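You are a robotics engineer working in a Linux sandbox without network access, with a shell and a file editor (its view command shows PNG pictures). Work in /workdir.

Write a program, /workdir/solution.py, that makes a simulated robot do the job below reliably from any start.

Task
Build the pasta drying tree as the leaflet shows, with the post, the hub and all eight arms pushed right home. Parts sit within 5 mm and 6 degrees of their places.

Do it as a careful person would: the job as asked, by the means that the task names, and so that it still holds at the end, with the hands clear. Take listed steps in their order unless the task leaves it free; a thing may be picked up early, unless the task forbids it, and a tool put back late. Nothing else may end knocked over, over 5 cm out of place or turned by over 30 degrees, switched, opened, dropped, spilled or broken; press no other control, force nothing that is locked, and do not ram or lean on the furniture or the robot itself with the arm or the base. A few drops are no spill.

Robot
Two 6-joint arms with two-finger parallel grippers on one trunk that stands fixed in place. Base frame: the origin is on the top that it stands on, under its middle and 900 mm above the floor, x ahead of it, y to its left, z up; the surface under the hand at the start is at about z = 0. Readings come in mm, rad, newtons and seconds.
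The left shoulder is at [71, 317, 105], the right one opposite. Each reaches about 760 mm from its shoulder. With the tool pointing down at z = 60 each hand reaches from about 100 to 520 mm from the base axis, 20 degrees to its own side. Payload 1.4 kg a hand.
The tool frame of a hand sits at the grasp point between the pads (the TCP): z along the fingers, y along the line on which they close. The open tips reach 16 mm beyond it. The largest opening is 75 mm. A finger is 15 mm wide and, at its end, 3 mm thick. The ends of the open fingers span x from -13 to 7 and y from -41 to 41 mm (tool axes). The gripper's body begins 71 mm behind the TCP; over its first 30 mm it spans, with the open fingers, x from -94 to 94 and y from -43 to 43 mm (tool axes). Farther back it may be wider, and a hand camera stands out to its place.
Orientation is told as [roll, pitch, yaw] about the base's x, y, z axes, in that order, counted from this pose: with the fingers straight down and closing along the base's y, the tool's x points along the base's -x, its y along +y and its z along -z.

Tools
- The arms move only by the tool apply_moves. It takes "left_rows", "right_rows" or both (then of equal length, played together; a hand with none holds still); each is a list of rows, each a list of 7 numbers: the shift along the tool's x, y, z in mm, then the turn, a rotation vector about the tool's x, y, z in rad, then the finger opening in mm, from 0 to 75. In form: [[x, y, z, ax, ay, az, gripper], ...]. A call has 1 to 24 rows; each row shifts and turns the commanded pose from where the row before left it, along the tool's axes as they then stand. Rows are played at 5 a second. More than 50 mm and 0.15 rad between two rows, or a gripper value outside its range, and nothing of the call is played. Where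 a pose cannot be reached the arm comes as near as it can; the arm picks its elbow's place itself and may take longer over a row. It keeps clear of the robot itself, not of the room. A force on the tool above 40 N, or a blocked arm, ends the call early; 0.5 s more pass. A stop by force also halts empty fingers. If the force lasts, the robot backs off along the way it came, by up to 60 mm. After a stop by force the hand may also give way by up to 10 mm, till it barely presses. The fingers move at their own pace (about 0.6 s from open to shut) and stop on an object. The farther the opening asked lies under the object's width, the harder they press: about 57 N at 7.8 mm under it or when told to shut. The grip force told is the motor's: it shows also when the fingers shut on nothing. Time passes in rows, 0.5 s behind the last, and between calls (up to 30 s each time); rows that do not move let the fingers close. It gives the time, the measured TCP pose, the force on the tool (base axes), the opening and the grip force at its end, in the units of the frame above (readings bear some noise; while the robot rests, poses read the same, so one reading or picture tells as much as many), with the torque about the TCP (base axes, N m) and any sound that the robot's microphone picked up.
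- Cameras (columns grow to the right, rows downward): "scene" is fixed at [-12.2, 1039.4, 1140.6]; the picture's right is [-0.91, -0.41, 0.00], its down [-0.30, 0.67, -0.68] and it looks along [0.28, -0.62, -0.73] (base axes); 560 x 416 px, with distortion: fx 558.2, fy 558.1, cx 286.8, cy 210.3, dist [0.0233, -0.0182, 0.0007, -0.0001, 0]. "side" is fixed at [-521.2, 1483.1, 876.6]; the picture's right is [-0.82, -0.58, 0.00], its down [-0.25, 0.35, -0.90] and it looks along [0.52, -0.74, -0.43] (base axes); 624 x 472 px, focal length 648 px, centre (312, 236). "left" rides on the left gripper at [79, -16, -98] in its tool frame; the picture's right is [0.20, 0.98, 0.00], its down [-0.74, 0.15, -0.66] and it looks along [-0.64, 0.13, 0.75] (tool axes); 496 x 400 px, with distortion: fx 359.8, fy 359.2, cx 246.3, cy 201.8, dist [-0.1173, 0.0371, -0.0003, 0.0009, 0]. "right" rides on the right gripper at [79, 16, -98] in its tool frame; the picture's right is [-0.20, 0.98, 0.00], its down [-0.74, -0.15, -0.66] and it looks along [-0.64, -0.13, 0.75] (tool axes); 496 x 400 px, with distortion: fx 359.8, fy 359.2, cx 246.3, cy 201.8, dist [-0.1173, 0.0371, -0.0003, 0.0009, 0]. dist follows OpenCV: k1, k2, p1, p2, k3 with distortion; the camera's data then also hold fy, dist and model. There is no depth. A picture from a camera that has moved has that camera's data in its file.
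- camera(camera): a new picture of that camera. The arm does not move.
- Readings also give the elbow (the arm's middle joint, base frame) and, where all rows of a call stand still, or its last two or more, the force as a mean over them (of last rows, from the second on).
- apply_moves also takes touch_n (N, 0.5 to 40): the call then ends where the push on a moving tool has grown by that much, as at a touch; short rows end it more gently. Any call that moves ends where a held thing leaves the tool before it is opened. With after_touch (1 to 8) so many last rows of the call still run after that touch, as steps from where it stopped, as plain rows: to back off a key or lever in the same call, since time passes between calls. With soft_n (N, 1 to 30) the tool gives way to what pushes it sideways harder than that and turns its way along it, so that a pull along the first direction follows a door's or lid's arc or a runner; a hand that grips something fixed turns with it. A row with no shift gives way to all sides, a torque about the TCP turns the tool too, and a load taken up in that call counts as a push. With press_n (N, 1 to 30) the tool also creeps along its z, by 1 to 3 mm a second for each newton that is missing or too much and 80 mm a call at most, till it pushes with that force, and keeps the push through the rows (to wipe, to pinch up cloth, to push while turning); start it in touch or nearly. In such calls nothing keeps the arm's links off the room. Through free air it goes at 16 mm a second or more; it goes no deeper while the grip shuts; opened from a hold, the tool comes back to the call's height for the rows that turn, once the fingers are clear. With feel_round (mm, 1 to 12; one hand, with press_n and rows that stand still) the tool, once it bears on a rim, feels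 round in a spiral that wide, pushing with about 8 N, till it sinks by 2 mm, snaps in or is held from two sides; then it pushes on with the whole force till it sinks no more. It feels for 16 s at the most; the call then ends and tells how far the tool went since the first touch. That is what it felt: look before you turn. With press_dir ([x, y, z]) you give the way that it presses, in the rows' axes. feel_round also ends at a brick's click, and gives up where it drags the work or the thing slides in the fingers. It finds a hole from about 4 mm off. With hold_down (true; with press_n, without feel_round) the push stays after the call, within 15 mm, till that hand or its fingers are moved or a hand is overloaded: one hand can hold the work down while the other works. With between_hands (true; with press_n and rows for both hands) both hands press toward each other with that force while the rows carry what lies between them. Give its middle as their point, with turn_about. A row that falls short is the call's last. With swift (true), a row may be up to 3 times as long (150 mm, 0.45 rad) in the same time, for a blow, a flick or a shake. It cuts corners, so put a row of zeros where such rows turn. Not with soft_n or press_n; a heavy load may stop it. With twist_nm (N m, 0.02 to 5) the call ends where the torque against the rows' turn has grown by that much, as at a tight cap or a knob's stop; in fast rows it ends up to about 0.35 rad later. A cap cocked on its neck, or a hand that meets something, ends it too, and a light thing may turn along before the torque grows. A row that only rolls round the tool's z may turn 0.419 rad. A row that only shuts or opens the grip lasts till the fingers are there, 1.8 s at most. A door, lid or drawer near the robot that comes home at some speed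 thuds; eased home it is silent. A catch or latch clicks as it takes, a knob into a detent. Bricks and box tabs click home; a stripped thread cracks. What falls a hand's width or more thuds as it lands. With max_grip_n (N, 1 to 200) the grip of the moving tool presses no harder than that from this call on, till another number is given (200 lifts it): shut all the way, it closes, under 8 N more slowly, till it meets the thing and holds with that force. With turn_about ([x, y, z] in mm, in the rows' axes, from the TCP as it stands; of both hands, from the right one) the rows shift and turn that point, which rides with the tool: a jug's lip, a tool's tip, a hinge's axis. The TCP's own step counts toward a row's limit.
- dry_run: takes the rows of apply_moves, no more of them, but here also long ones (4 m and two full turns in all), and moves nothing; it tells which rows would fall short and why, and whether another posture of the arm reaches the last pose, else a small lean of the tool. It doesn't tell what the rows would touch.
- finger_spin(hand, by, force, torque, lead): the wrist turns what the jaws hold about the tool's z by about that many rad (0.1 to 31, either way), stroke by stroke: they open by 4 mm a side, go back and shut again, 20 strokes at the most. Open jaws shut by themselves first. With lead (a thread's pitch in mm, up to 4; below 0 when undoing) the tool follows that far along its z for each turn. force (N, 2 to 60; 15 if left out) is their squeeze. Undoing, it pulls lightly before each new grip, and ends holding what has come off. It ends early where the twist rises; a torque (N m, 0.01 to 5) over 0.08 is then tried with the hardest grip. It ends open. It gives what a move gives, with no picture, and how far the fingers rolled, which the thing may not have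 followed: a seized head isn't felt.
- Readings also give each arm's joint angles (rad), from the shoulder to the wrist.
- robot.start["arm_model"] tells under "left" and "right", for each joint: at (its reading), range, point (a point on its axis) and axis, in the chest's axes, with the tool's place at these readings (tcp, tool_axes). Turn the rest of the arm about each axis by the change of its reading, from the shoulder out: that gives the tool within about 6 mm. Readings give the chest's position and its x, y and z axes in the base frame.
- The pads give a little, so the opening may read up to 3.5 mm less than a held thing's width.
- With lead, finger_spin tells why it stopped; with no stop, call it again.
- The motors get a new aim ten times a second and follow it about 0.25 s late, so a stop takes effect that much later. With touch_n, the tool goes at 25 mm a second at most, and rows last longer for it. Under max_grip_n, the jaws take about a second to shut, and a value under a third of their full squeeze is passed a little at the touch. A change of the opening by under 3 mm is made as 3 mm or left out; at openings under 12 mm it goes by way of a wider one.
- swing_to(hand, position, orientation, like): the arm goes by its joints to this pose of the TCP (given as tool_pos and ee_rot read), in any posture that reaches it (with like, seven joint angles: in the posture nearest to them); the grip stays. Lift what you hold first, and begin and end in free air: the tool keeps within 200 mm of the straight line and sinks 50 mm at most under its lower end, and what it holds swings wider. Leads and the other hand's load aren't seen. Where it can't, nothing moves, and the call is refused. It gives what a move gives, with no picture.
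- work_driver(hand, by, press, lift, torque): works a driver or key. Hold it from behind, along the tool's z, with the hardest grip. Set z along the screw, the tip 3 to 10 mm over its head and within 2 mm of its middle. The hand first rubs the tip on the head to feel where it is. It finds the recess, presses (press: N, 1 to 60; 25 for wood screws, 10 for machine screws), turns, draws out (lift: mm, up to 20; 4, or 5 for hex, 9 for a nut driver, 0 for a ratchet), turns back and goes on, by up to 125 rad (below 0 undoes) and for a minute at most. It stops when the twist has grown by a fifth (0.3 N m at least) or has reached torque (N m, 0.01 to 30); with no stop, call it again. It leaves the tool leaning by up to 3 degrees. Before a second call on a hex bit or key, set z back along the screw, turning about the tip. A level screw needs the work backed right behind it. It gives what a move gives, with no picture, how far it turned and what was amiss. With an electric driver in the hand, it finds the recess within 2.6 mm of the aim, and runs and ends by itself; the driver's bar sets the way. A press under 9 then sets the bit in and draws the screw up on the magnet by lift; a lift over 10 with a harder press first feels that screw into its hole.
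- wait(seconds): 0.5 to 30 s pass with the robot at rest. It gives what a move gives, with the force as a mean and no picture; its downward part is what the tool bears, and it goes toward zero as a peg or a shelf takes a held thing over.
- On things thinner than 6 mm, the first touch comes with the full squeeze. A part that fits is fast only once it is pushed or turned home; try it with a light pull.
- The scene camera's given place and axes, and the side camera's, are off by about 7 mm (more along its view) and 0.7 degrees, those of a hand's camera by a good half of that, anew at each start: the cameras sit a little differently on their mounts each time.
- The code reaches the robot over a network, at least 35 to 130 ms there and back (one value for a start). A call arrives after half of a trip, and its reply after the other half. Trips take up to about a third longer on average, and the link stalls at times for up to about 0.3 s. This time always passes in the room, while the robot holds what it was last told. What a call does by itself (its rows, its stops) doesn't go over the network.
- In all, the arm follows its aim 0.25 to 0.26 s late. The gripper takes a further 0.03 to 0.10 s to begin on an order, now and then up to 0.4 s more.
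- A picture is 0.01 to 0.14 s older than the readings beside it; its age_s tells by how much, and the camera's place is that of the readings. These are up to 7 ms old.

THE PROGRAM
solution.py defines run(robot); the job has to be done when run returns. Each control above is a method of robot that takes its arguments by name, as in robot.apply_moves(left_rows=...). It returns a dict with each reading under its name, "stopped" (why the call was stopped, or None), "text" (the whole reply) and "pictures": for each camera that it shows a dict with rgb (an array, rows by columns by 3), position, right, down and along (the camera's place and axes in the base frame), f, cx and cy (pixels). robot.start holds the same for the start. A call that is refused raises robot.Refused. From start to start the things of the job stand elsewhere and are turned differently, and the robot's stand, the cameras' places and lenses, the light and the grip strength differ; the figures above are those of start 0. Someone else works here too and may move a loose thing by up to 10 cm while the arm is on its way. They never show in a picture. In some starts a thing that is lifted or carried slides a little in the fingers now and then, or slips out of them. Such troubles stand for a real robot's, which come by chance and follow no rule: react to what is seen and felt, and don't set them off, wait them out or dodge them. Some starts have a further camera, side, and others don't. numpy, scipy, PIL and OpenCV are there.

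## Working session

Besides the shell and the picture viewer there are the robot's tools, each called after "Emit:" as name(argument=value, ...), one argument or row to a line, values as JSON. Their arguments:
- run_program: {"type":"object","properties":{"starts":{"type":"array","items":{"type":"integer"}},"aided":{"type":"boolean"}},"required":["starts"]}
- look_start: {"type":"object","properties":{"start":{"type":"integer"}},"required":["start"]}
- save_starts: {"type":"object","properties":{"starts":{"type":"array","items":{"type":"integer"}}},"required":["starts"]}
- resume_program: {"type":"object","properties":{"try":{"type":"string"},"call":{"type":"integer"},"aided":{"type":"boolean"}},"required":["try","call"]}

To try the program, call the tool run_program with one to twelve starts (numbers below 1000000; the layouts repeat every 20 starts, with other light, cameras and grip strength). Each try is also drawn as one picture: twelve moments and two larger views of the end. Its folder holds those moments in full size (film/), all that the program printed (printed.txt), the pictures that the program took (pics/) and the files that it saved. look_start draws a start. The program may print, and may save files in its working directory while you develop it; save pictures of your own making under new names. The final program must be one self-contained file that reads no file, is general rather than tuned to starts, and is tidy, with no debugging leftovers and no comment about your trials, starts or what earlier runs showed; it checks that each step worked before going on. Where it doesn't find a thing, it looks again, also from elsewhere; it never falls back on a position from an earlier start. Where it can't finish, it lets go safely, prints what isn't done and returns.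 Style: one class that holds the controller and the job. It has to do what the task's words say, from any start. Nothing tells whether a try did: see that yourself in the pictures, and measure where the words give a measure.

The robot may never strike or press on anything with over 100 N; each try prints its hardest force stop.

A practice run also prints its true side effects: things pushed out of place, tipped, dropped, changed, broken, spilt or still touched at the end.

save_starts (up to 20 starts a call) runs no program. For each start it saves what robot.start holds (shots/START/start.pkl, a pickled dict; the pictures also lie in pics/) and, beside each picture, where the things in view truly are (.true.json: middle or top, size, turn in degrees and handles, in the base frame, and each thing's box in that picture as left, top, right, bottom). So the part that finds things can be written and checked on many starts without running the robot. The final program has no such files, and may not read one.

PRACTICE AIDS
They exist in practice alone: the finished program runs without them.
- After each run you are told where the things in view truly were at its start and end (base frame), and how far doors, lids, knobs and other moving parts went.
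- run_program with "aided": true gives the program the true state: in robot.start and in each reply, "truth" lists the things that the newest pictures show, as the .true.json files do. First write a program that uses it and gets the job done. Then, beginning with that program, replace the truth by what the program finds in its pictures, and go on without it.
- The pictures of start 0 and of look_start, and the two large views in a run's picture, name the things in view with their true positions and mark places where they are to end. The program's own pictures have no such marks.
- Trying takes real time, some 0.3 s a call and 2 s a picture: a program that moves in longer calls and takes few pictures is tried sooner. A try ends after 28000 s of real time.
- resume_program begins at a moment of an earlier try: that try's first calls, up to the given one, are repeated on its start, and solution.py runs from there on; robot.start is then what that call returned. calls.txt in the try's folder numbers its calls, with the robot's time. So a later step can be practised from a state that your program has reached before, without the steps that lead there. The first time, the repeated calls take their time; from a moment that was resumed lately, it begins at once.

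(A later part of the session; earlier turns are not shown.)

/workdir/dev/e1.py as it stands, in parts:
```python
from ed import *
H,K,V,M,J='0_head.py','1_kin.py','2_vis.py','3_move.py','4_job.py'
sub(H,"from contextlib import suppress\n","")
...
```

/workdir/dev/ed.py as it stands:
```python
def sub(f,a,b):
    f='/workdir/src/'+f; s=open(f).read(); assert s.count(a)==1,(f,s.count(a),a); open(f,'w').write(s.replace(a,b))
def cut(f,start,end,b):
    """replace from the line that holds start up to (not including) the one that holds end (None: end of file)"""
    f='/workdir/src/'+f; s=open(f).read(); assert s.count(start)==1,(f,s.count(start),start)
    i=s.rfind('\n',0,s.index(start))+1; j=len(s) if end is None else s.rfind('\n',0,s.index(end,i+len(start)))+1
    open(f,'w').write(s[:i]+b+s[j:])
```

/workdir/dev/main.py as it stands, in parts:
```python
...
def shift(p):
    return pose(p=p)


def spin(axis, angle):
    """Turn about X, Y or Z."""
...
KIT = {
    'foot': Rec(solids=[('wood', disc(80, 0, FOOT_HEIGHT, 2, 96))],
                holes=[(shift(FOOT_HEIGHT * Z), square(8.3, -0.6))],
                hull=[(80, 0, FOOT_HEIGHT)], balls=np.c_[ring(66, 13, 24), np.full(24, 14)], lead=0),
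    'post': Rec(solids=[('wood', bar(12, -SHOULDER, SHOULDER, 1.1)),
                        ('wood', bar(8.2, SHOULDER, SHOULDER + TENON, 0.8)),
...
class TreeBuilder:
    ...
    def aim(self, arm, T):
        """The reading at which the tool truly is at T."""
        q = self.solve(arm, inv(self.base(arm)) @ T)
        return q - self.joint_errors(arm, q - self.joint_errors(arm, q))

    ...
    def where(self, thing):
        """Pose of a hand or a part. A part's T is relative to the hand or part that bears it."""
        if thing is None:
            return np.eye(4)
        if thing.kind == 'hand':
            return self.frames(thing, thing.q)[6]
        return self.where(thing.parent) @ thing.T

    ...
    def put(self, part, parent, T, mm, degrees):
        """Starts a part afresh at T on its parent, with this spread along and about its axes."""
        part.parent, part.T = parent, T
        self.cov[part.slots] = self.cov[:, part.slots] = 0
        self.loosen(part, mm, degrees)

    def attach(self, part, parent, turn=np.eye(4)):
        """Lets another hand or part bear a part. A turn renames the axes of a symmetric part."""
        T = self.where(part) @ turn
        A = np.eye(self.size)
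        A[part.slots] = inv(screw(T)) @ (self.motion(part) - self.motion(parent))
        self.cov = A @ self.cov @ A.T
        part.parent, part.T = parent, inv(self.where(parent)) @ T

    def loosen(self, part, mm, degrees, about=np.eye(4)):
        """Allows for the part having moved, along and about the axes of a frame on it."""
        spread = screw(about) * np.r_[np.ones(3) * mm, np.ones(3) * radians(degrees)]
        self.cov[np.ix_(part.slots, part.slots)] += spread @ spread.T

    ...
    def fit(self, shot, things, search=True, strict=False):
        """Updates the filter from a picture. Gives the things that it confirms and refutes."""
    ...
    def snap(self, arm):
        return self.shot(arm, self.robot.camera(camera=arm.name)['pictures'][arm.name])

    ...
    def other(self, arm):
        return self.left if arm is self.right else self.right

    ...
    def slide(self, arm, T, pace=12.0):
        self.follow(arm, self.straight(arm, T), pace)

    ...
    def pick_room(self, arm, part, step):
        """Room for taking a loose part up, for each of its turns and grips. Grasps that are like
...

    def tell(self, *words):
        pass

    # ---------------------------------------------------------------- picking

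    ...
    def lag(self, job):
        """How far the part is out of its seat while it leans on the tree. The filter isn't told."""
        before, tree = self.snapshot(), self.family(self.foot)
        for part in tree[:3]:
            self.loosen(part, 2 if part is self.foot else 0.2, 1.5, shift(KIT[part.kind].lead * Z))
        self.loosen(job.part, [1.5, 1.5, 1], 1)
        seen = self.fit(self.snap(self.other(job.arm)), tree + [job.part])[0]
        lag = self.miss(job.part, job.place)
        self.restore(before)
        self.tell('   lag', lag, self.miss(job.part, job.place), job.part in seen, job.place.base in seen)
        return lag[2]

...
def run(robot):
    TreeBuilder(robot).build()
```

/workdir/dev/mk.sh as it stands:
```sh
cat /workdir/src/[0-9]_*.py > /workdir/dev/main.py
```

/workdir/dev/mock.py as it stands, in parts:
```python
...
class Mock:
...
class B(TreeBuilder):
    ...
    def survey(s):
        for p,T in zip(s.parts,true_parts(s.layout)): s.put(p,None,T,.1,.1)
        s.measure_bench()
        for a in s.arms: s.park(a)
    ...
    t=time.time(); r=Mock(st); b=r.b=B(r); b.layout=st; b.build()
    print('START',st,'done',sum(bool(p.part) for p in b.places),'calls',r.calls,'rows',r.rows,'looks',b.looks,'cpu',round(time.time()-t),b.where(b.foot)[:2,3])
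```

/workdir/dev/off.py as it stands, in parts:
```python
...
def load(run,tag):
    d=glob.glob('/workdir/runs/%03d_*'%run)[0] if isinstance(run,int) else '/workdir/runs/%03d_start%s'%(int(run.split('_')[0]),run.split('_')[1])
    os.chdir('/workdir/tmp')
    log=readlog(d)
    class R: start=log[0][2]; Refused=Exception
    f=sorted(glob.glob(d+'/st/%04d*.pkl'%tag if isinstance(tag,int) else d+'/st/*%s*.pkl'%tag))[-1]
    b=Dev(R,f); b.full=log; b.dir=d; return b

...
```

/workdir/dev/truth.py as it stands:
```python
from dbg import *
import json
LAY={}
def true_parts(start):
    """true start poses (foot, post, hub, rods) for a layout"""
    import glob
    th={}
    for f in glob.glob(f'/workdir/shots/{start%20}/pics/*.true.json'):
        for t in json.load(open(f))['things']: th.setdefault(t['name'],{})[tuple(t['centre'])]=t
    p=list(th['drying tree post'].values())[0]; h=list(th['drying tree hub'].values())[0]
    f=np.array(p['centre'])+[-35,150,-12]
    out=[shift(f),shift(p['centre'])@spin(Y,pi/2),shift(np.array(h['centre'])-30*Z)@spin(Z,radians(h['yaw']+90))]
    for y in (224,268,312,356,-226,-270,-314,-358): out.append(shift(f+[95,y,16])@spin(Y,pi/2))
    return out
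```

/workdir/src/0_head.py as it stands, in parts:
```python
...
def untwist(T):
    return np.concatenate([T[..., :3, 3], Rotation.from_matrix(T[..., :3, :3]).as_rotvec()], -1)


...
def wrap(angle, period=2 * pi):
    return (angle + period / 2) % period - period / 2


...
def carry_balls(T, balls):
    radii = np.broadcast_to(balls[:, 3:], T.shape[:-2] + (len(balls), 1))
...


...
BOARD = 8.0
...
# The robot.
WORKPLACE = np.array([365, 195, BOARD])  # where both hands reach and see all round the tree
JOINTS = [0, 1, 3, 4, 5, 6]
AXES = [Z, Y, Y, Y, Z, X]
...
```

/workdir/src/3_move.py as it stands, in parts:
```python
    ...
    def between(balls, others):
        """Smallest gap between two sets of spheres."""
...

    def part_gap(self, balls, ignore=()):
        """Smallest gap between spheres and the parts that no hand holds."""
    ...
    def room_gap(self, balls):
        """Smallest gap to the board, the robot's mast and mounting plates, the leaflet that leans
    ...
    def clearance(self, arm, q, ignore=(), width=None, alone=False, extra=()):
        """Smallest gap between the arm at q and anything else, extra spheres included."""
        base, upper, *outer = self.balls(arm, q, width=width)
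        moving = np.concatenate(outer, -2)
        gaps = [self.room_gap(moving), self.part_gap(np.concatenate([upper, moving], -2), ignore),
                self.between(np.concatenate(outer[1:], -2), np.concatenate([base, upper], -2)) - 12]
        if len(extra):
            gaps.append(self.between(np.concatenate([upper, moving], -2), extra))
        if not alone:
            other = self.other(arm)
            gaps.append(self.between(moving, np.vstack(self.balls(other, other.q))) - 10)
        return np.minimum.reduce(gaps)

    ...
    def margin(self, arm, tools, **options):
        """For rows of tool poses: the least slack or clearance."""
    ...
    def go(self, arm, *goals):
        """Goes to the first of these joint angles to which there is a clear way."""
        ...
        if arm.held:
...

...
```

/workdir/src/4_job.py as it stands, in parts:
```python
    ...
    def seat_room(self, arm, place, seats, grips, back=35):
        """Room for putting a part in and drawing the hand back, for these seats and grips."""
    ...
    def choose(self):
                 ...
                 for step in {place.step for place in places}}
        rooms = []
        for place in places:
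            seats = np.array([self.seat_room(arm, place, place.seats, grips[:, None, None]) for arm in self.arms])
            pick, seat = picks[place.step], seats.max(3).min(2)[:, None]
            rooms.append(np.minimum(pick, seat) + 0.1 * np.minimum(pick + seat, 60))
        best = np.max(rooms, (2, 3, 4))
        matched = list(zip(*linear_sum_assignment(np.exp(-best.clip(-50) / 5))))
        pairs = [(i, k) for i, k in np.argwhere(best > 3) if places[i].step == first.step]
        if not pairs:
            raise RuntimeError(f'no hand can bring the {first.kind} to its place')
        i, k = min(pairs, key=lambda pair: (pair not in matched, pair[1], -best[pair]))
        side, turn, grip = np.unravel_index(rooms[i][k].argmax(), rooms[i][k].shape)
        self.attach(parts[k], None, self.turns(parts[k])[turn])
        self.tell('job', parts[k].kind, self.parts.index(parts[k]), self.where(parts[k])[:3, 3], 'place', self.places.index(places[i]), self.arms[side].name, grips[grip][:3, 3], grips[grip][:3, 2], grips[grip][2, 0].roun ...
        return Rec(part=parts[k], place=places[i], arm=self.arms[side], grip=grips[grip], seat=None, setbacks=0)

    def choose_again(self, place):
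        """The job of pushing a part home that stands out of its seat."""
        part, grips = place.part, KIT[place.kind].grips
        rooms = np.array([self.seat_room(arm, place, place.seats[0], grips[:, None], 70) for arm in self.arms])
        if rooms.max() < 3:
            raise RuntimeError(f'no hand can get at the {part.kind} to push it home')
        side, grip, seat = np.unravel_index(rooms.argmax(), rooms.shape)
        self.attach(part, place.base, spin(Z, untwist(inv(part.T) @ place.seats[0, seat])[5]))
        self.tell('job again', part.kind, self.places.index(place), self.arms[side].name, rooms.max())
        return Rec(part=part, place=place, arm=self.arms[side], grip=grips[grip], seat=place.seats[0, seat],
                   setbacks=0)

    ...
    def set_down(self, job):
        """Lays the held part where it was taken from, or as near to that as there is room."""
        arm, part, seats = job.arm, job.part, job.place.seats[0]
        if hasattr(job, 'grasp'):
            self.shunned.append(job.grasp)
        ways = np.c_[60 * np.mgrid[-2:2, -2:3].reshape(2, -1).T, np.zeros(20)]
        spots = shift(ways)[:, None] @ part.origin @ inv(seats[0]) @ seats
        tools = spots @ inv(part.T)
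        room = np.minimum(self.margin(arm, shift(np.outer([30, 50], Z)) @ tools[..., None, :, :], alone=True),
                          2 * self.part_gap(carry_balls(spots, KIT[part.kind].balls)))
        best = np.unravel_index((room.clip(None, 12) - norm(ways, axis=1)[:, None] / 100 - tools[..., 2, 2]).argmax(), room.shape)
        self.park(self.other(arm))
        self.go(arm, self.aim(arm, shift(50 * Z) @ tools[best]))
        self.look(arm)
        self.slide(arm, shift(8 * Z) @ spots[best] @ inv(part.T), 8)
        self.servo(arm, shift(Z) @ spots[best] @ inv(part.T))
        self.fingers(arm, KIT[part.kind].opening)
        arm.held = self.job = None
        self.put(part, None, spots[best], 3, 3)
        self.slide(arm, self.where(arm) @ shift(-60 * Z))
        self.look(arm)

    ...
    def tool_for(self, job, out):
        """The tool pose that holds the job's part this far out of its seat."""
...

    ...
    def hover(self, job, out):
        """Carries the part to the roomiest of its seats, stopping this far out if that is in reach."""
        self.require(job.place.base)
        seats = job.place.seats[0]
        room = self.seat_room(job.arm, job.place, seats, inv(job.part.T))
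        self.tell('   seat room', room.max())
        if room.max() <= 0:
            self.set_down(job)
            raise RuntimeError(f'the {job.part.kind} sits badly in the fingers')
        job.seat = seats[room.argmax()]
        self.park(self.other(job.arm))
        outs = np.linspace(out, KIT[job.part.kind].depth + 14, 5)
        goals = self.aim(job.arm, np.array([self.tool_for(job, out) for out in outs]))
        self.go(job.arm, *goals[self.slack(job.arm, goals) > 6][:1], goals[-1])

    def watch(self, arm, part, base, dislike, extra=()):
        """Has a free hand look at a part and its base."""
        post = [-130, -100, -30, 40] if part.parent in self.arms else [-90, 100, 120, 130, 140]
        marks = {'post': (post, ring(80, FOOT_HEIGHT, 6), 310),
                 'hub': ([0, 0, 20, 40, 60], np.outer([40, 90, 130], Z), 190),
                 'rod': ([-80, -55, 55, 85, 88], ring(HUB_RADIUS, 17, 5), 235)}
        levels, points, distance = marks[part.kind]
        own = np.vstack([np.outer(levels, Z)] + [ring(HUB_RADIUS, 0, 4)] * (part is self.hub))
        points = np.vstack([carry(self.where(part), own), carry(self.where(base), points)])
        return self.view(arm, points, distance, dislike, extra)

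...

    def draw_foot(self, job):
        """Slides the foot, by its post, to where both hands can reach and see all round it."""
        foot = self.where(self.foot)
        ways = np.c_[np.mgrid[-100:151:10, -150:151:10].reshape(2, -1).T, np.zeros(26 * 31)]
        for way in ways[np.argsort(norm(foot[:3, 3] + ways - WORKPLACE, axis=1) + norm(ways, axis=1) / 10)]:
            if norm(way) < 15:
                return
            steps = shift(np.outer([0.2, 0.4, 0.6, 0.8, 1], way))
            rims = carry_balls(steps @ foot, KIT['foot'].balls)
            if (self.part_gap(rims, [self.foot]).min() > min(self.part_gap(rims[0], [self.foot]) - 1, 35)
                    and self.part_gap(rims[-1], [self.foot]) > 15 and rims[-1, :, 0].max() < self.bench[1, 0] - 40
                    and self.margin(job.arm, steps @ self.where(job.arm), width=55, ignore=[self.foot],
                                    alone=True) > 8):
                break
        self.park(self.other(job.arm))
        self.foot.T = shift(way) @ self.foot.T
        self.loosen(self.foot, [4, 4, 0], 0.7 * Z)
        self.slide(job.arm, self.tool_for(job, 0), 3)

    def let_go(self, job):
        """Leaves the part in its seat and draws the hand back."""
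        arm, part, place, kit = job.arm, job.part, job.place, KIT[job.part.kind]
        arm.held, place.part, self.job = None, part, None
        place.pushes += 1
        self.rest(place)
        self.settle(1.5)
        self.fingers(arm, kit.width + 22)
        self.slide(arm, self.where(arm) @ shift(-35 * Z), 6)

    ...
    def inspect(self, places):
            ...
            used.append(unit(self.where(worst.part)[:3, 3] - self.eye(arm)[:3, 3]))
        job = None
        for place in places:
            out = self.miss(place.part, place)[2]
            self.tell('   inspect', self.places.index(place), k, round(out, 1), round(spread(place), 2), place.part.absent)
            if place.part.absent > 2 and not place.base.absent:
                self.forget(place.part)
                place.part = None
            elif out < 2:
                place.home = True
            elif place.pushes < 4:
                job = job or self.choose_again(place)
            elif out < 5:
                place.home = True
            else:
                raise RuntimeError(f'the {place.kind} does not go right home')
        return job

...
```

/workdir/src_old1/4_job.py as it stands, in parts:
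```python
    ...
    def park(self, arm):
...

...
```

View /workdir/runs/035_start49/film.png

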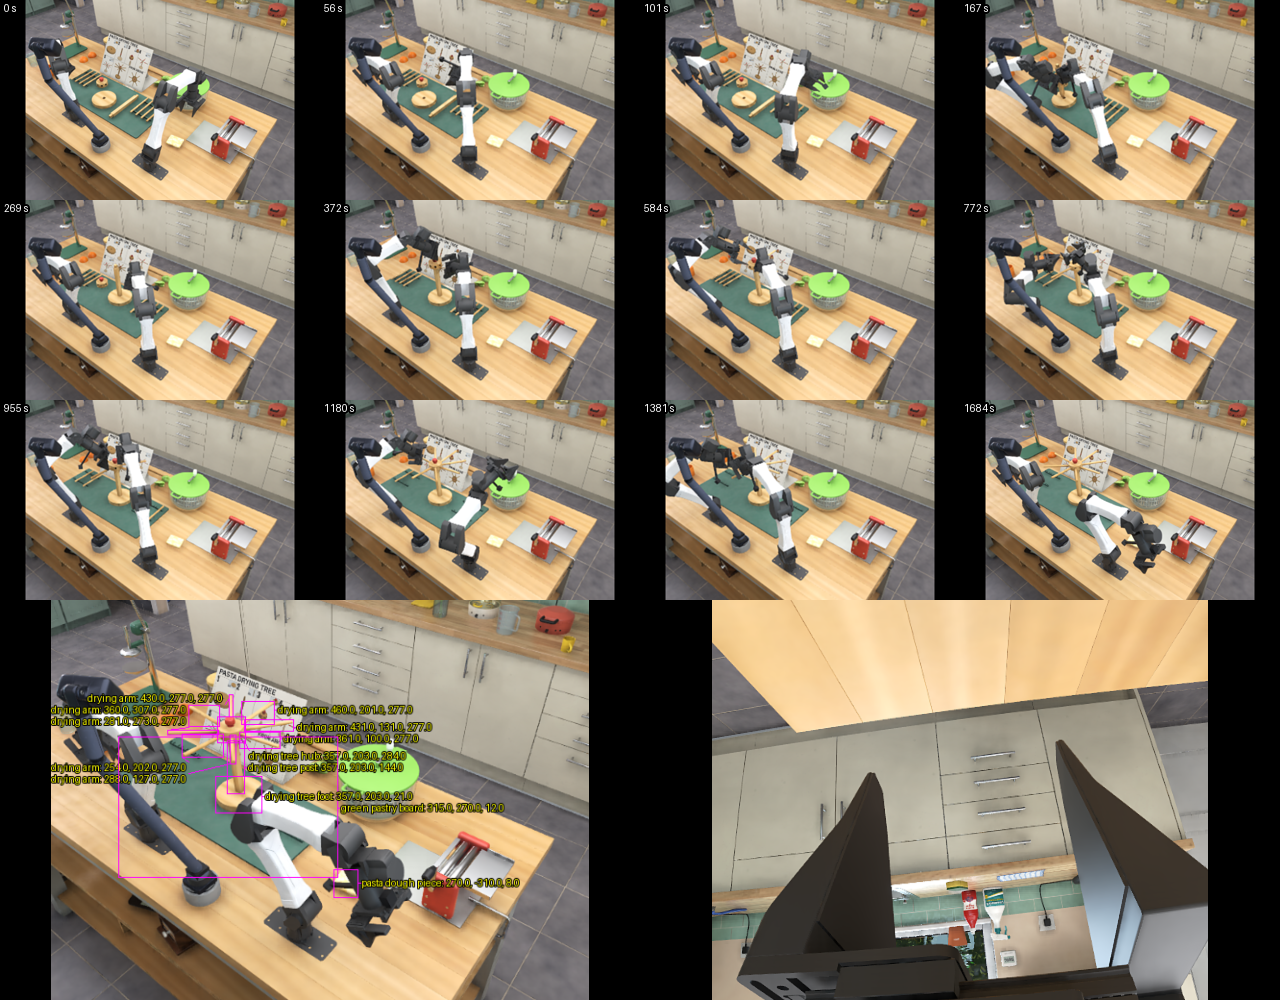

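```bash
cd /workdir; python - <<'E'
import json,glob
for n in range(20):
    seen={}
    for f in glob.glob(f'shots/{n}/pics/*true.json'):
        t=json.load(open(f)); t=t.get('things',t) if isinstance(t,dict) else t
        for x in t:
            if x['name'].startswith('drying'): seen[(x['name'].split()[-1],round(x['centre'][0]/8),round(x['centre'][1]/8))]=(x['centre'],x.get('yaw'))
    print(n,[(k[0],[int(c) for c in v[0][:2]],v[1]) for k,v in seen.items() if k[0] in('foot','post','hub')],sorted(int(v[0][1]) for k,v in seen.items() if k[0]=='arm'),{int(v[0][0]/10)*10 for k,v in seen.items() if k[0]=='arm'})
E
cat runs/035_start49/printed.txt | head -30
```

```text
0 [('post', [360, 70], -90.0), ('hub', [440, 365], -90.0)] [-138, -94, -50, -6, 444, 488, 532, 576] {420}
1 [('post', [360, 20], -90.0), ('hub', [485, 276], 10.0), ('foot', [325, 170], -90.0)] [-188, -144, -100, -56, 394, 438, 482, 526] {420}
2 [('post', [360, 70], -90.0), ('hub', [440, 365], -90.0)] [-138, -94, -50, -6, 444, 488, 532, 576] {420}
3 [('post', [360, 120], -90.0), ('hub', [387, 424], -157.0)] [-88, -44, 0, 44, 494, 538, 582, 626] {420}
4 [('post', [360, 70], -90.0), ('hub', [468, 355], 105.0)] [-138, -94, -50, -6, 444, 488, 532, 576] {420}
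5 [('post', [360, 70], -90.0), ('hub', [473, 323], 41.0)] [-138, -94, -50, -6, 444, 488, 532, 576] {420}
6 [('post', [360, 20], -90.0), ('hub', [440, 315], -90.0), ('foot', [325, 170], -90.0)] [-188, -144, -100, -56, 394, 438, 482, 526] {420}
7 [('post', [360, 70], -90.0), ('hub', [474, 349], -21.0)] [-138, -94, -50, -6, 444, 488, 532, 576] {420}
8 [('post', [310, 120], -90.0), ('hub', [404, 416], 28.0)] [-88, -44, 0, 44, 494, 538, 582, 626] {370}
9 [('post', [310, 120], -90.0), ('hub', [390, 415], -90.0), ('foot', [275, 270], -90.0)] [-88, -44, 0, 44, 494, 538, 582, 626] {370}
10 [('post', [360, 20], -90.0), ('hub', [464, 318], -102.0), ('foot', [325, 170], -90.0)] [-188, -144, -100, -56, 394, 438, 482, 526] {420}
11 [('post', [360, 70], -90.0), ('hub', [428, 371], -80.0)] [-138, -94, -50, -6, 444, 488, 532, 576] {420}
12 [('post', [310, 120], -90.0), ('hub', [390, 415], -90.0)] [-88, -44, 0, 44, 494, 538, 582, 626] {370}
13 [('post', [360, 70], -90.0), ('hub', [463, 324], 91.0)] [-138, -94, -50, -6, 444, 488, 532, 576] {420}
14 [('post', [360, 120], -90.0), ('hub', [468, 430], -171.0), ('foot', [325, 270], -90.0)] [-88, -44, 0, 44, 494, 538, 582, 626] {420}
15 [('post', [360, 70], -90.0), ('hub', [440, 365], -90.0)] [-138, -94, -50, -6, 444, 488, 532, 576] {420}
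16 [('post', [360, 120], -90.0), ('hub', [464, 416], 160.0)] [-88, -44, 0, 44, 494, 538, 582, 626] {420}
17 [('post', [360, 70], -90.0), ('hub', [489, 337], 93.0)] [-138, -94, -50, -6, 444, 488, 532, 576] {420}
18 [('post', [360, 120], -90.0), ('hub', [482, 429], -12.0), ('foot', [325, 270], -90.0)] [-88, -44, 0, 44, 494, 538, 582, 626] {420}
19 [('post', [360, 70], -90.0), ('hub', [416, 371], -34.0)] [-138, -94, -50, -6, 444, 488, 532, 576] {420}
real 1777 s, cpu 414 s
```

```bash
cd /workdir; cp -r src src_old5; cd dev; python - <<'E'
from ed import *
sub('3_move.py',"""        gaps = [self.room_gap(moving), self.part_gap(np.concatenate([upper, moving], -2), ignore),
                self.between(np.concatenate(outer[1:], -2), np.concatenate([base, upper], -2)) - 12]
        if len(extra):
            gaps.append(self.between(np.concatenate([upper, moving], -2), extra))
""","""        whole = np.concatenate([upper + [0, 0, 0, 8], moving], -2)  # the elbow's place is least sure
        gaps = [self.room_gap(moving), self.part_gap(whole, ignore),
                self.between(np.concatenate(outer[1:], -2), np.concatenate([base, upper], -2)) - 12]
        if len(extra):
            gaps.append(self.between(whole, extra))
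""")
cut('4_job.py',"        outs = np.linspace(out, KIT[job.part.kind].depth + 14, 5)","    def watch(",
'''        outs = np.linspace(KIT[job.part.kind].depth + 14, out, 5)
        tools = np.array([self.tool_for(job, out) for out in outs])
        room = self.margin(job.arm, tools[:, None], width=job.arm.width, alone=True, ignore=[job.place.base])
        best = (np.minimum.accumulate(room).clip(None, 10) + outs / 100).argmax()
        self.go(job.arm, *self.aim(job.arm, tools[[best, 0]]))

''')
sub('4_job.py',"stopping this far out if that is in reach","stopping this far out if there is room")
E
sh mk.sh
cat > an20.py <<'E'
from mock import *
r=Mock(0); b=r.b=B(r); b.layout=0; b.survey()
def table(x,y,yaw):
    b.foot.T=shift([x,y,8])@spin(Z,radians(yaw))
    for p in b.places[:2]:
        p.part=b.post if p.kind=='post' else b.hub; b.put(p.part,p.base,p.seats[0,0],.1,.1)
    g=KIT['rod'].grips
    out=[]
    for pl in b.places[2:]:
        pl.step=5
        out.append([b.seat_room(a,pl,pl.seats,g[:,None,None]).max() for a in b.arms])
    return np.array(out).T
for x,y,yaw in eval(sys.argv[1]):
    t=table(x,y,yaw); print(x,y,yaw); print(t.round(0))
E
OMP_NUM_THREADS=1 python an20.py "[(365,195,0),(365,195,11),(365,195,22),(365,195,-11),(365,170,0),(365,170,22),(365,220,0),(385,195,0),(345,195,0)]"
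```

```text
365 195 0
[[ 4. 24. 38. 23. 23. 31. 28.  4.]
 [ 2. -0. -0.  1.  5. 36. 41. 27.]]
365 195 11
[[ 4. 26. 46. 20. 25. 35. 28.  4.]
 [-0. -1. -0.  0. 10. 41. 42. 22.]]
365 195 22
[[11. 31. 43.  9. 38. 31. 17. -0.]
 [-0. -6.  0.  5. 17. 41. 51. 12.]]
365 195 -11
[[-0. 22. 36. 32. 13. 37. 29.  9.]
 [12. -4. -2.  0.  5. 27. 41. 39.]]
365 170 0
[[ 4. 25. 46. 26. 26. 31. 28.  4.]
 [ 3. -2. -0.  0. 10. 42. 39. 23.]]
365 170 22
[[15. 31. 44.  9. 35. 31. 15. -0.]
 [-0. -0.  1.  5. 25. 40. 51.  5.]]
365 220 0
[[ 4. 24. 36. 23. 18. 37. 28.  6.]
 [ 0. -4. -0.  0.  5. 29. 41. 30.]]
385 195 0
[[-0. 24. 46. 27. 27. 37. 28.  4.]
 [ 0. -0. -0.  3. 13. 44. 41. 27.]]
345 195 0
[[ 7. 24. 36. 19. 20. 31. 28.  4.]
 [ 7. -1. -1. -0.  5. 28. 41. 32.]]
```

```bash
cd /workdir/dev; export OMP_NUM_THREADS=1; (python mock.py "[12,0]" job > ../tmp/a.txt &  python mock.py "[3,1]" job > ../tmp/b.txt; wait); cat ../tmp/a.txt ../tmp/b.txt | cut -c1-150
```

```text
job post 1 [310. 120.  20.] place 0 right [ 6.5  0.  15. ] [-0.92  0.   -0.38] -0.92 19.1
job hub 2 [390. 415.   8.] place 1 left [ 0.  0. 53.] [ 0.76  0.1  -0.64] -0.77 35.6
job rod 7 [370.  44.  24.] place 6 left [  5.   0. -12.] [-0.71  0.   -0.71] 0.71 22.3
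job rod 8 [370.   0.  24.] place 8 right [ 5.  0. 36.] [-0.71  0.   -0.71] 0.71 23.7
job rod 4 [370. 538.  24.] place 4 left [5. 0. 0.] [-0.87  0.   -0.5 ] 0.87 20.6
job rod 6 [370. 626.  24.] place 2 left [5. 0. 0.] [-0.92  0.    0.38] -0.92 18.0
job rod 9 [370. -44.  24.] place 9 right [ 5.  0. 24.] [-0.97  0.    0.26] -0.97 10.9
job rod 10 [370. -88.  24.] place 7 right [ 5.  0. 36.] [-0.71  0.   -0.71] 0.71 23.0
job rod 3 [370. 494.  24.] place 3 left [ 5.  0. 24.] [-0.97  0.    0.26] -0.97 18.5
job rod 5 [370. 582.  24.] place 5 left [ 5.  0. 12.] [-0.71  0.   -0.71] 0.71 21.8
START 12 done 10 calls 260 rows 2985 looks 92 cpu 84 [365. 200.]
job post 1 [360.  70.  20.] place 0 left [ 6.5  0.  30. ] [-1.  0.  0.] -1.0 13.3
job hub 2 [440. 365.   8.] place 1 left [ 0.  0. 53.] [ 0.76  0.1  -0.64] -0.77 35.6
job rod 7 [420.  -6.  24.] place 8 right [ 5.  0. 36.] [-0.71  0.   -0.71] 0.71 23.7
job rod 3 [420. 444.  24.] place 4 left [5. 0. 0.] [-0.87  0.   -0.5 ] 0.87 20.5
job rod 9 [420. -94.  24.] place 2 right [ 5.  0. 36.] [-1.  0.  0.] 1.0 18.8
job rod 6 [420. 576.  24.] place 6 left [  5.   0. -12.] [-0.71  0.   -0.71] 0.71 22.3
job rod 8 [420. -50.  24.] place 9 right [ 5.  0. 24.] [-0.97  0.    0.26] -0.97 13.1
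   slow route 5
job rod 4 [420. 488.  24.] place 5 left [ 5.  0. 12.] [-0.71  0.   -0.71] 0.71 21.8
job rod 5 [420. 532.  24.] place 3 left [ 5.  0. 12.] [-0.97  0.    0.26] -0.97 18.0
job rod 10 [ 420. -138.   24.] place 7 right [ 5.  0. 36.] [-0.71  0.   -0.71] 0.71 23.0
START 0 done 10 calls 259 rows 2984 looks 92 cpu 80 [365. 200.]
job post 1 [360. 120.  20.] place 0 right [ 6.5  0.  30. ] [-0.92  0.   -0.38] -0.92 13.0
job hub 2 [387. 424.   8.] place 1 left [ 0.  0. 53.] [ 0.76  0.1  -0.64] -0.77 35.6
job rod 7 [420.  44.  24.] place 8 right [ 5.  0. 36.] [-0.71  0.   -0.71] 0.71 23.7
job rod 8 [420.   0.  24.] place 6 left [ 5.  0. 24.] [-0.71  0.   -0.71] 0.71 19.2
job rod 3 [420. 494.  24.] place 4 left [5. 0. 0.] [-0.87  0.   -0.5 ] 0.87 20.5
job rod 6 [420. 626.  24.] place 2 left [5. 0. 0.] [-0.92  0.    0.38] -0.92 18.0
   slow route 4
job rod 9 [420. -44.  24.] place 9 right [ 5.  0. 24.] [-0.92  0.    0.38] -0.92 8.1
   slow route 4
job rod 10 [420. -88.  24.] place 7 right [ 5.  0. 36.] [-0.71  0.   -0.71] 0.71 23.0
job rod 4 [420. 538.  24.] place 3 left [ 5.  0. 12.] [-0.97  0.    0.26] -0.97 18.0
job rod 5 [420. 582.  24.] place 5 left [ 5.  0. 12.] [-0.71  0.   -0.71] 0.71 21.8
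START 3 done 10 calls 253 rows 2879 looks 92 cpu 81 [365. 200.]
job post 1 [360.  20.  20.] place 0 left [  6.5   0.  -30. ] [-0.79  0.   -0.61] 0.79 18.8
job hub 2 [485. 276.   8.] place 1 left [ 0.  0. 53.] [ 0.77  0.   -0.64] -0.77 36.4
job rod 3 [420. 394.  24.] place 4 left [5. 0. 0.] [-0.87  0.   -0.5 ] 0.87 20.8
job rod 8 [ 420. -100.   24.] place 8 right [ 5.  0. 36.] [-0.71  0.   -0.71] 0.71 23.7
job rod 5 [420. 482.  24.] place 6 left [  5.   0. -12.] [-0.71  0.   -0.71] 0.71 22.3
job rod 9 [ 420. -144.   24.] place 2 right [ 5.  0. 36.] [-0.99  0.   -0.13] 0.99 18.9
job rod 7 [420. -56.  24.] place 9 right [ 5.  0. 24.] [-0.99  0.    0.13] -0.99 14.1
   slow route 7
job rod 4 [420. 438.  24.] place 5 left [5. 0. 0.] [-0.71  0.   -0.71] 0.71 21.7
job rod 6 [420. 526.  24.] place 3 left [ 5.  0. 12.] [-0.97  0.    0.26] -0.97 18.0
job rod 10 [ 420. -188.   24.] place 7 right [ 5.  0. 36.] [-0.71  0.   -0.71] 0.71 22.9
START 1 done 10 calls 259 rows 2904 looks 92 cpu 67 [355. 190.]
```

```bash
cd /workdir/dev; export OMP_NUM_THREADS=1; cat > an21.py <<'E'
from mock import *
def table(b,x,y,yaw):
    b.foot.T=shift([x,y,8])@spin(Z,radians(yaw))
    for p in b.places[:2]:
        p.part=b.post if p.kind=='post' else b.hub; b.put(p.part,p.base,p.seats[0,0],.1,.1)
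    grips=KIT['rod'].grips; parts=sorted(b.rods,key=lambda part: norm((b.where(part) - b.where(b.foot))[:3, 3])); places=b.places[2:]
    picks = {step: np.array([[b.pick_room(arm, part, 0 if (part, step) == (parts[0], 4) else step)
                                  for arm in b.arms] for part in parts]) for step in (4,5)}
    rooms=[]
    for place in places:
        seats = np.array([b.seat_room(arm, place, place.seats, grips[:, None, None]) for arm in b.arms])
        pick, seat = picks[place.step], seats.max(3).min(2)[:, None]
        rooms.append(np.minimum(pick, seat))
    rooms=np.array(rooms)
    best = np.max(rooms, (2, 3, 4))
    m=list(zip(*linear_sum_assignment(np.exp(-best.clip(-50) / 5))))
    return ' '.join('%s%2.0f'%('LR'[rooms[i,k].max((1,2)).argmax()],best[i,k]) for i,k in m)
bs=[]
for l in (0,1,3,12):
    r=Mock(l); b=r.b=B(r); b.layout=l; b.survey(); bs.append(b)
for x,y,yaw in eval(sys.argv[1]):
    print(x,y,yaw,' | '.join(table(b,x,y,yaw) for b in bs),flush=True)
E
(python an21.py "[(365,y,w) for y in (195,170,220) for w in (0,-8,-15,-22,10)]" > ../tmp/a.txt & python an21.py "[(x,y,w) for x in (340,) for y in (195,170,220) for w in (0,-8,-15,-22,10)]" > ../tmp/b.txt; wait); cat ../tmp/a.txt ../tmp/b.txt
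```

```text
365 195 0 L15 L15 L16 L18 L18 R18 R18 R11 | R15 L15 L16 L18 L18 R18 R18 R11 | L15 L15 L16 L18 L14 R18 R18 R 6 | L15 L15 L16 L18 L18 R18 R18 R 9
365 195 -8 R15 L15 L16 L18 L17 R18 R18 R15 | R15 L15 L16 L18 L18 R18 R18 R15 | R15 L15 L16 L18 L17 L17 R15 R15 | L15 L15 L16 L18 L18 R18 R18 R15
365 195 -15 R15 L15 L15 L18 L 9 R18 R18 R18 | R15 L15 L15 L18 L 9 R18 R18 R18 | R15 L15 L15 L18 L 9 L18 R16 R18 | R11 L15 L15 L18 L 9 L18 R12 R17
365 195 -22 R16 L11 L15 L18 L 9 L18 R18 R18 | R16 L 9 L15 L18 L 9 R18 R18 R18 | R15 L11 L15 L18 L 9 L18 R17 R18 | R15 L11 L15 L18 L 9 L18 R18 R17
365 195 10 L15 L15 L17 L18 L18 R18 R18 R 5 | L15 L15 L17 L11 L18 R18 R18 R 5 | L15 L15 L17 L18 L18 R17 R18 R 5 | L15 L15 L17 L18 L18 R17 R18 R 5
365 170 0 R15 L15 L17 L18 L18 R18 R18 R11 | R15 L15 L17 L18 L18 R18 R18 R11 | L15 L15 L17 L18 L 7 L15 R15 R 7 | L14 L15 L17 L18 L18 L15 R18 R 6
365 170 -8 R15 L15 L16 L18 L18 R17 R18 R17 | R15 L15 L16 L18 L18 R18 R18 R17 | R 9 L15 L16 L18 L18 L16 R15 R10 | L15 L15 L15 L18 L18 R18 R18 R10
365 170 -15 R15 L15 L15 L18 L15 R18 R18 R18 | R15 L15 L15 L18 L16 R18 R18 R18 | R15 L15 L15 L18 L15 L17 R15 R15 | R14 L15 L15 L18 L16 R16 R13 L 9
365 170 -22 R16 L15 L15 L18 L 9 R18 R18 R18 | R16 L15 L15 L18 L10 R18 R18 R18 | R15 L15 L15 L18 L 9 L18 R17 R17 | R15 L15 L15 L18 L 9 L18 R 9 R17
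365 170 10 L15 L15 L18 L18 L18 R18 R18 R 9 | L15 L15 L18 L18 R16 R18 R18 R10 | L15 L15 L18 L18 R14 L15 R18 R 6 | L15 L15 L18 L18 L18 R18 R18 L 4
365 220 0 R15 L15 L16 L18 L18 R18 R18 R12 | R15 L10 L16 L18 L13 R18 R18 R12 | R12 L15 L16 L18 L18 R18 R18 R12 | L15 L15 L16 L18 L18 R18 R18 R 7
365 220 -8 R15 L13 L15 L18 L 9 R18 R18 R12 | R15 L12 L15 L18 L 9 R18 R18 R12 | R15 L15 L15 L18 L 9 R18 R16 L11 | R15 L15 L15 L18 L 9 R18 R18 L11
365 220 -15 R16 L12 L15 L18 L 7 L18 R18 R18 | R16 L12 L15 L18 L 7 L17 R18 R18 | R16 L12 L15 L18 L 7 L18 R18 R18 | R15 L12 L15 L18 L 7 L18 R18 R17
365 220 -22 R16 L 9 L15 L17 L10 L13 R18 R18 | R16 L 9 L15 L17 L10 L13 R18 R18 | R16 L 9 L15 L17 L10 L18 R18 R18 | R15 L 9 L15 L17 L10 L18 R18 R17
365 220 10 L15 L15 L17 L17 L12 R18 R18 L 4 | L15 L11 L16 L15 L16 R18 R18 R 3 | L15 L15 L17 L18 L14 R18 R18 L 4 | L15 L15 L17 L18 L18 R18 R18 L 4
340 195 0 L15 L15 L16 L18 L13 R18 R18 R11 | R15 L11 L16 L13 L18 R18 R18 R11 | R15 L15 L16 L18 L18 L14 R15 R10 | L15 L15 L16 L18 L18 R18 R18 R10
340 195 -8 R15 L15 L15 L18 L11 R18 R18 R18 | R15 L10 L15 L18 L11 R18 R18 R18 | R15 L15 L15 L18 L11 L13 R16 R17 | R13 L15 L15 L18 L11 L13 R15 R17
340 195 -15 R16 L15 L15 L18 R 5 L16 R18 R18 | R16 L12 L15 L18 L 5 R13 R18 R18 | R16 L15 L15 L18 R 5 L16 R18 R18 | R15 L15 L15 L18 R 5 L16 R18 R17
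340 195 -22 R16 L11 L15 L17 R 5 L18 R18 R18 | R16 L 9 L15 L17 R 5 L18 R18 R18 | R16 L11 L15 L17 R 5 L17 R18 R18 | R16 L11 L15 L17 R 5 L17 R18 R18
340 195 10 L15 L15 L13 L13 L18 R18 R18 R10 | R14 L15 L17 L14 L10 R18 R18 R11 | L15 L15 L17 L13 L18 R18 R15 R 9 | L15 L15 L17 L13 L18 R18 R18 R 8
340 170 0 R15 L15 L17 L18 L18 R15 R18 R13 | R15 L15 L17 L18 L18 R18 R18 R13 | R 8 L15 L17 L18 L17 L15 R15 R 9 | L15 L15 L17 L18 L18 R18 R18 R 8
340 170 -8 R15 L15 L16 L18 L18 R17 R18 R17 | R15 L15 L16 L18 L18 R18 R18 R18 | R15 L15 L16 L18 L17 L14 R15 R10 | R10 L15 L16 L18 L18 L15 R 9 R 7
340 170 -15 R15 L15 L15 L18 L11 R18 R18 R18 | R15 L15 L15 L18 L11 R18 R18 R18 | R15 L15 L15 L18 L11 L16 R16 R13 | R15 L15 L15 L18 L11 L16 R11 R12
340 170 -22 R16 L15 L15 L18 L 5 L17 R18 R18 | R16 L15 L15 L18 L 6 R16 R18 R18 | R16 L15 L15 L18 L 5 L17 R18 R18 | R15 L15 L15 L18 R 5 L17 L15 R16
340 170 10 L15 L15 L18 L11 L18 R18 R18 R11 | R14 L15 L18 L12 L18 R18 R18 R11 | L15 L15 L18 L11 L12 R18 R16 R 6 | L15 L15 L18 L11 L18 L15 R18 R 5
340 220 0 R15 L 9 L15 L16 L12 R18 R18 R12 | R15 L 7 L15 L16 L 6 R18 R18 R12 | R15 L11 L15 L16 L12 R14 R18 R12 | L15 L15 L15 L16 L12 R18 R18 R12
340 220 -8 R15 L 9 L15 L18 R 5 L14 R18 R17 | R15 L 9 L15 L18 L 5 R12 R18 R17 | R15 L 9 L15 L18 R 5 L14 R18 R17 | R15 L15 L15 L18 R 5 L14 R18 R17
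340 220 -15 R16 L12 L15 L17 R 5 L16 R18 R18 | R16 L12 L15 L17 R 5 L 3 R18 R18 | R16 L12 L15 L17 R 5 L16 R18 R18 | R15 L12 L15 L17 R 5 L16 R18 R17
340 220 -22 R17 L 9 L15 L15 R 5 L18 R18 R18 | R17 L 9 L15 L15 L 4 R 5 R18 R18 | R17 L 9 L15 L15 R 5 L18 R18 R18 | R16 L 9 L15 L15 R 5 L18 R18 R18
340 220 10 R11 L15 L16 L10 L 8 R18 R15 L 6 | R13 L 4 L16 L15 L 4 R18 R18 R 3 | R11 L15 L16 L15 L18 R18 R11 L12 | R11 L15 L16 L15 L18 R18 R18 L12
```

```bash
cd /workdir; python - <<'E'
import re,glob,numpy as np
rows=[]
for f in sorted(glob.glob('runs/03[2-5]_*/out.txt')):
    L=open(f).read().splitlines()
    for a,b in zip(L,L[1:]):
        m=re.match(r'\s+inspect (\d) (\d+) (\S+) (\S+)',a); t=re.findall(r'\| r([\d.]+) dz(-?\d+)',b)
        if m and int(m[1])>=2 and len(t)==1: rows.append((float(m[3]),float(t[0][0]),float(m[4]),int(m[2]),f[5:16],m[1]))
R=np.array([r[:2] for r in rows]); print(len(R))
for lo,hi in ((-9,0),(0,.5),(.5,1),(1,1.5),(1.5,2),(2,2.5),(2.5,3),(3,4),(4,30)):
    k=(R[:,0]>=lo)&(R[:,0]<hi); print(lo,hi,k.sum(),R[k,1].mean().round(1) if k.any() else '',R[k,1].max() if k.any() else '', np.sort(R[k,1]) if lo>=1.5 else '')
E
grep -A14 "^job post" runs/035_start28/out.txt | cut -c1-170 | head -5; grep -E "ready|lag|^      " runs/035_start28/out.txt | head -16 | cut -c1-170; grep -E "ready|lag|^      " runs/032_start23/out.txt | head -12 | cut -c1-170
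```

```text
248
-9 0 27 103.2 104.4 
0 0.5 52 103.2 104.2 
0.5 1 65 103.2 104.1 
1 1.5 54 103.2 104.0 
1.5 2 26 103.5 105.1 [102.5 103.  103.  103.  103.  103.  103.1 103.2 103.2 103.2 103.2 103.2
 103.2 103.3 103.3 103.3 103.5 104.  104.  104.  104.  104.  104.1 104.7
 105.  105.1]
2 2.5 10 103.6 104.1 [103.  103.1 103.3 103.3 103.3 104.  104.  104.  104.1 104.1]
2.5 3 4 103.9 104.7 [103.  104.  104.  104.7]
3 4 4 105.3 106.1 [103.2 106.  106.  106.1]
4 30 5 104.0 108.0 [103. 103. 103. 103. 108.]
job post 1 [307.13 105.65  21.64] place 0 right [ 6.5  0.  30. ] [-0.92  0.   -0.38] -0.92 20.4
look 24 r foot:1.4 post:1.2 rod7:1.1 rod8:1.1   | 1 0.9s
look 26 r foot:0.3 post:0.3 rod7:0.3   | 1 1.0s
look 31 r foot:0.3 post:0.8 rod7:0.2 rod8:0.2   | 1 1.0s
   seat room 47.48348755724179
   ready [ 0.35  0.32 22.77]
         [('post', [276.0, 269.0, 168.0], -180.0, 0), ('foot', [275.0, 270.0, 21.0], -90.0, 0)]
   lag [ 3.31 11.65 19.77] [ 3.82  9.91 20.23] True True
         [('post', [276.0, 276.0, 164.0], 180.0, 3), ('foot', [275.0, 270.0, 21.0], -90.0, 0)]
   lag [ 3.16 13.59 20.69] [ 2.98 12.31 21.05] True True
         [('post', [275.0, 277.0, 164.0], 180.0, 3), ('foot', [275.0, 270.0, 21.0], -90.0, 0)]
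   ready [-0.26  0.18 23.45]
         [('post', [276.0, 271.0, 172.0], 179.0, 0), ('foot', [275.0, 270.0, 21.0], -90.0, 0)]
   lag [ 2.84  7.5  18.24] [ 1.9   6.54 18.35] True True
         [('post', [276.0, 274.0, 164.0], 180.0, 2), ('foot', [275.0, 270.0, 21.0], -90.0, 0)]
   lag [ 2.86  9.89 18.82] [ 2.3   9.5  19.05] True True
         [('post', [275.0, 275.0, 164.0], 179.0, 2), ('foot', [275.0, 270.0, 21.0], -90.0, 0)]
   ready [ 0.12 -0.   24.47]
         [('post', [276.0, 270.0, 173.0], 180.0, 0), ('foot', [275.0, 270.0, 21.0], -90.0, 0)]
   lag [ 1.73  0.42 11.94] [ 0.73  5.11 12.48] True True
         [('post', [274.0, 274.0, 156.0], -180.0, 0), ('foot', [275.0, 275.0, 21.0], -90.0, 0)]
   ready [-0.11 -0.2  26.  ]
         [('post', [327.0, 271.0, 172.0], -179.0, 1), ('foot', [325.0, 270.0, 21.0], -90.0, 0)]
   lag [ 1.69  5.77 19.66] [ 2.59  5.64 19.34] True True
         [('post', [328.0, 273.0, 164.0], -179.0, 1), ('foot', [325.0, 270.0, 21.0], -90.0, 0)]
   lag [ 2.21 10.22 19.4 ] [ 3.36  9.57 18.95] True True
         [('post', [327.0, 276.0, 164.0], -178.0, 2), ('foot', [325.0, 270.0, 21.0], -90.0, 0)]
   ready [-0.2  -0.85 21.5 ]
         [('post', [328.0, 271.0, 169.0], -179.0, 1), ('foot', [325.0, 270.0, 21.0], -90.0, 0)]
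   lag [0.57 0.35 9.61] [ 3.17  4.13 10.31] True True
         [('post', [327.0, 275.0, 153.0], -178.0, 0), ('foot', [327.0, 276.0, 21.0], -88.0, 0)]
   lag [ 0.27  0.17 -0.32] [1.96 2.55 0.03] True True
         [('post', [327.0, 273.0, 144.0], -178.0, 1), ('foot', [326.0, 274.0, 21.0], -88.0, 0)]
```

```bash
cd /workdir/dev; python - <<'E'
from ed import *
sub('0_head.py',"""WORKPLACE = np.array([365, 195, BOARD])  # where both hands reach and see all round the tree
""","""WORKPLACE = shift([365, 190, BOARD]) @ spin(Z, radians(-9))  # where the hands get at all eight holes
""")
cut('4_job.py',"    def draw_foot(self, job):","    def let_go(",
'''    def draw_foot(self, job):
        """Slides and turns the foot, by its post, as near to the workplace as there is room."""
        foot, shares = self.where(self.foot), np.linspace(0.2, 1, 5)
        turn = np.clip(wrap(untwist(inv(foot) @ WORKPLACE)[5], pi / 2), -0.3, 0.3)
        x, y, turned = np.mgrid[-100:151:10, -150:151:10, 0:2].reshape(3, -1)
        ways = np.c_[x, y, 0 * x]
        cost = norm(ways - (WORKPLACE - foot)[:3, 3], axis=1) + np.hypot(x, y) / 10 - 200 * abs(turn) * turned
        for k in np.argsort(cost):
            if norm(ways[k]) < 15 and abs(turn * turned[k]) < 0.05:
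                return
            feet = shift(np.outer(shares, ways[k])) @ foot @ spin(Z, shares * turn * turned[k])
            rims = carry_balls(feet, KIT['foot'].balls)
            gaps = self.part_gap(rims, [self.foot])
            if (gaps.min() > min(gaps[0] - 1, 35) and gaps[-1] > 15
                    and rims[-1, :, 0].max() < self.bench[1, 0] - 40
                    and self.margin(job.arm, feet @ inv(foot) @ self.where(job.arm), width=55,
                                    ignore=[self.foot], alone=True) > 8):
                break
        self.park(self.other(job.arm))
        self.foot.T = feet[-1]
        self.loosen(self.foot, [4, 4, 0], 0.9 * Z)
        self.slide(job.arm, self.tool_for(job, 0), 3)

''')
sub('4_job.py',"""            elif out < 2:
""","""            elif out < (2.6 if place.kind == 'rod' else 3.2):
""")
sub('4_job.py',"""        pairs = [(i, k) for i, k in np.argwhere(best > 3)""","""        stand, astray = self.places[0], norm((self.where(self.foot) - WORKPLACE)[:2, 3]) > 25
        if stand.home and stand.pushes < 4 and astray and min(best[pair] for pair in matched) < 7:
            stand.pushes += 1
            return self.choose_again(stand)  # which draws the tree back to the workplace
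        pairs = [(i, k) for i, k in np.argwhere(best > 3)""")
sub('4_job.py',"""        self.attach(part, place.base, spin(Z, untwist(inv(part.T) @ place.seats[0, seat])[5]))
""","""        self.attach(part, place.base, spin(Z, untwist(inv(part.T) @ place.seats[0, seat])[5]))
        place.home = False
""")
E
sh mk.sh; export OMP_NUM_THREADS=1
sed -i "s/,b.where(b.foot)\[:2,3\])/,b.where(b.foot)[:2,3],np.degrees(wrap(untwist(b.where(b.foot))[5],pi\/2)).round())/" mock.py
(python mock.py "[12,0]" job > ../tmp/a.txt &  python mock.py "[3,1]" job > ../tmp/b.txt; wait); cat ../tmp/a.txt ../tmp/b.txt | awk '/^job/{printf "%s:%s%s %s  ", $2, $(NF-1)=="" ? "" : "", "", $NF; next}{print}' | cut -c1-250
```

```text
post: 19.1  hub: 35.7  rod: 20.2  rod: 23.7  rod: 21.3  rod: 18.0  rod: 20.9  rod: 20.2  rod: 18.5  rod: 22.2  START 12 done 10 calls 258 rows 2939 looks 92 cpu 88 [365. 190.] -9.0
post: 13.3  hub: 35.7  rod: 23.7  rod: 19.5  rod: 20.2  rod: 21.3  rod: 22.5  rod: 20.2  rod: 18.0  rod: 22.2  START 0 done 10 calls 255 rows 2892 looks 92 cpu 84 [365. 190.] -9.0
post: 13.0  hub: 35.7  rod: 20.1  rod: 23.7  rod: 18.1  rod: 21.3  rod: 20.2  rod: 18.5  rod: 20.2  rod: 22.2  START 3 done 10 calls 263 rows 2991 looks 92 cpu 95 [365. 190.] -9.0
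post: 18.8  hub: 34.6  rod: 20.5  rod: 23.7  rod: 18.4  rod: 19.4  rod: 21.5  rod: 21.9  rod: 22.1  rod: 18.0  START 1 done 10 calls 250 rows 2810 looks 92 cpu 78 [355. 190.] -9.0
```

```bash
cd /workdir; cat > dev/fin.py <<'E'
import re,subprocess
subprocess.run(['sh','/workdir/dev/mk.sh'])
s=open('/workdir/dev/main.py').read()
s=s.replace("    def tell(self, *words):\n        pass\n\n","")
s=re.sub(r"(?m)^ *self\.tell\(.*\n","",s)
s=s.replace("        seen = self.fit(self.snap(self.other(job.arm)), tree + [job.part])[0]\n","        self.fit(self.snap(self.other(job.arm)), tree + [job.part])\n")
assert 'tell(' not in s
compile(s,'solution.py','exec')
for k,l in enumerate(s.splitlines()):
    if len(l)>120: print('long',k+1,len(l),l.strip()[:80])
open('/workdir/solution.py','w').write(s); print(len(s.splitlines()),'lines')
E
python dev/fin.py; python -m pyflakes solution.py 2>&1 | head; cat dev/full.py
```

```text
long 1299 130 best = np.unravel_index((room.clip(None, 12) - norm(ways, axis=1)[:, None] / 100
1650 lines
python3.13: No module named pyflakes
import os
os.environ['OMP_NUM_THREADS']=os.environ['OPENBLAS_NUM_THREADS']='1'
import sys; sys.path.insert(0,'/workdir/dev')
from dbg import *
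@guard
def run(robot,box):
    b=Dev(robot); box.append(b); b.build()
```

```bash
cd /workdir/dev; python - <<'E'
from ed import *
sub('4_job.py',"""        best = np.unravel_index((room.clip(None, 12) - norm(ways, axis=1)[:, None] / 100 - tools[..., 2, 2]).argmax(), room.shape)
""","""        score = room.clip(None, 12) - norm(ways, axis=1)[:, None] / 100 - tools[..., 2, 2]
        best = np.unravel_index(score.argmax(), score.shape)
""")
E
python fin.py; cd ..; python -c "import solution"; cp solution.py dev/final_v1.py
```

```text
1651 lines
```

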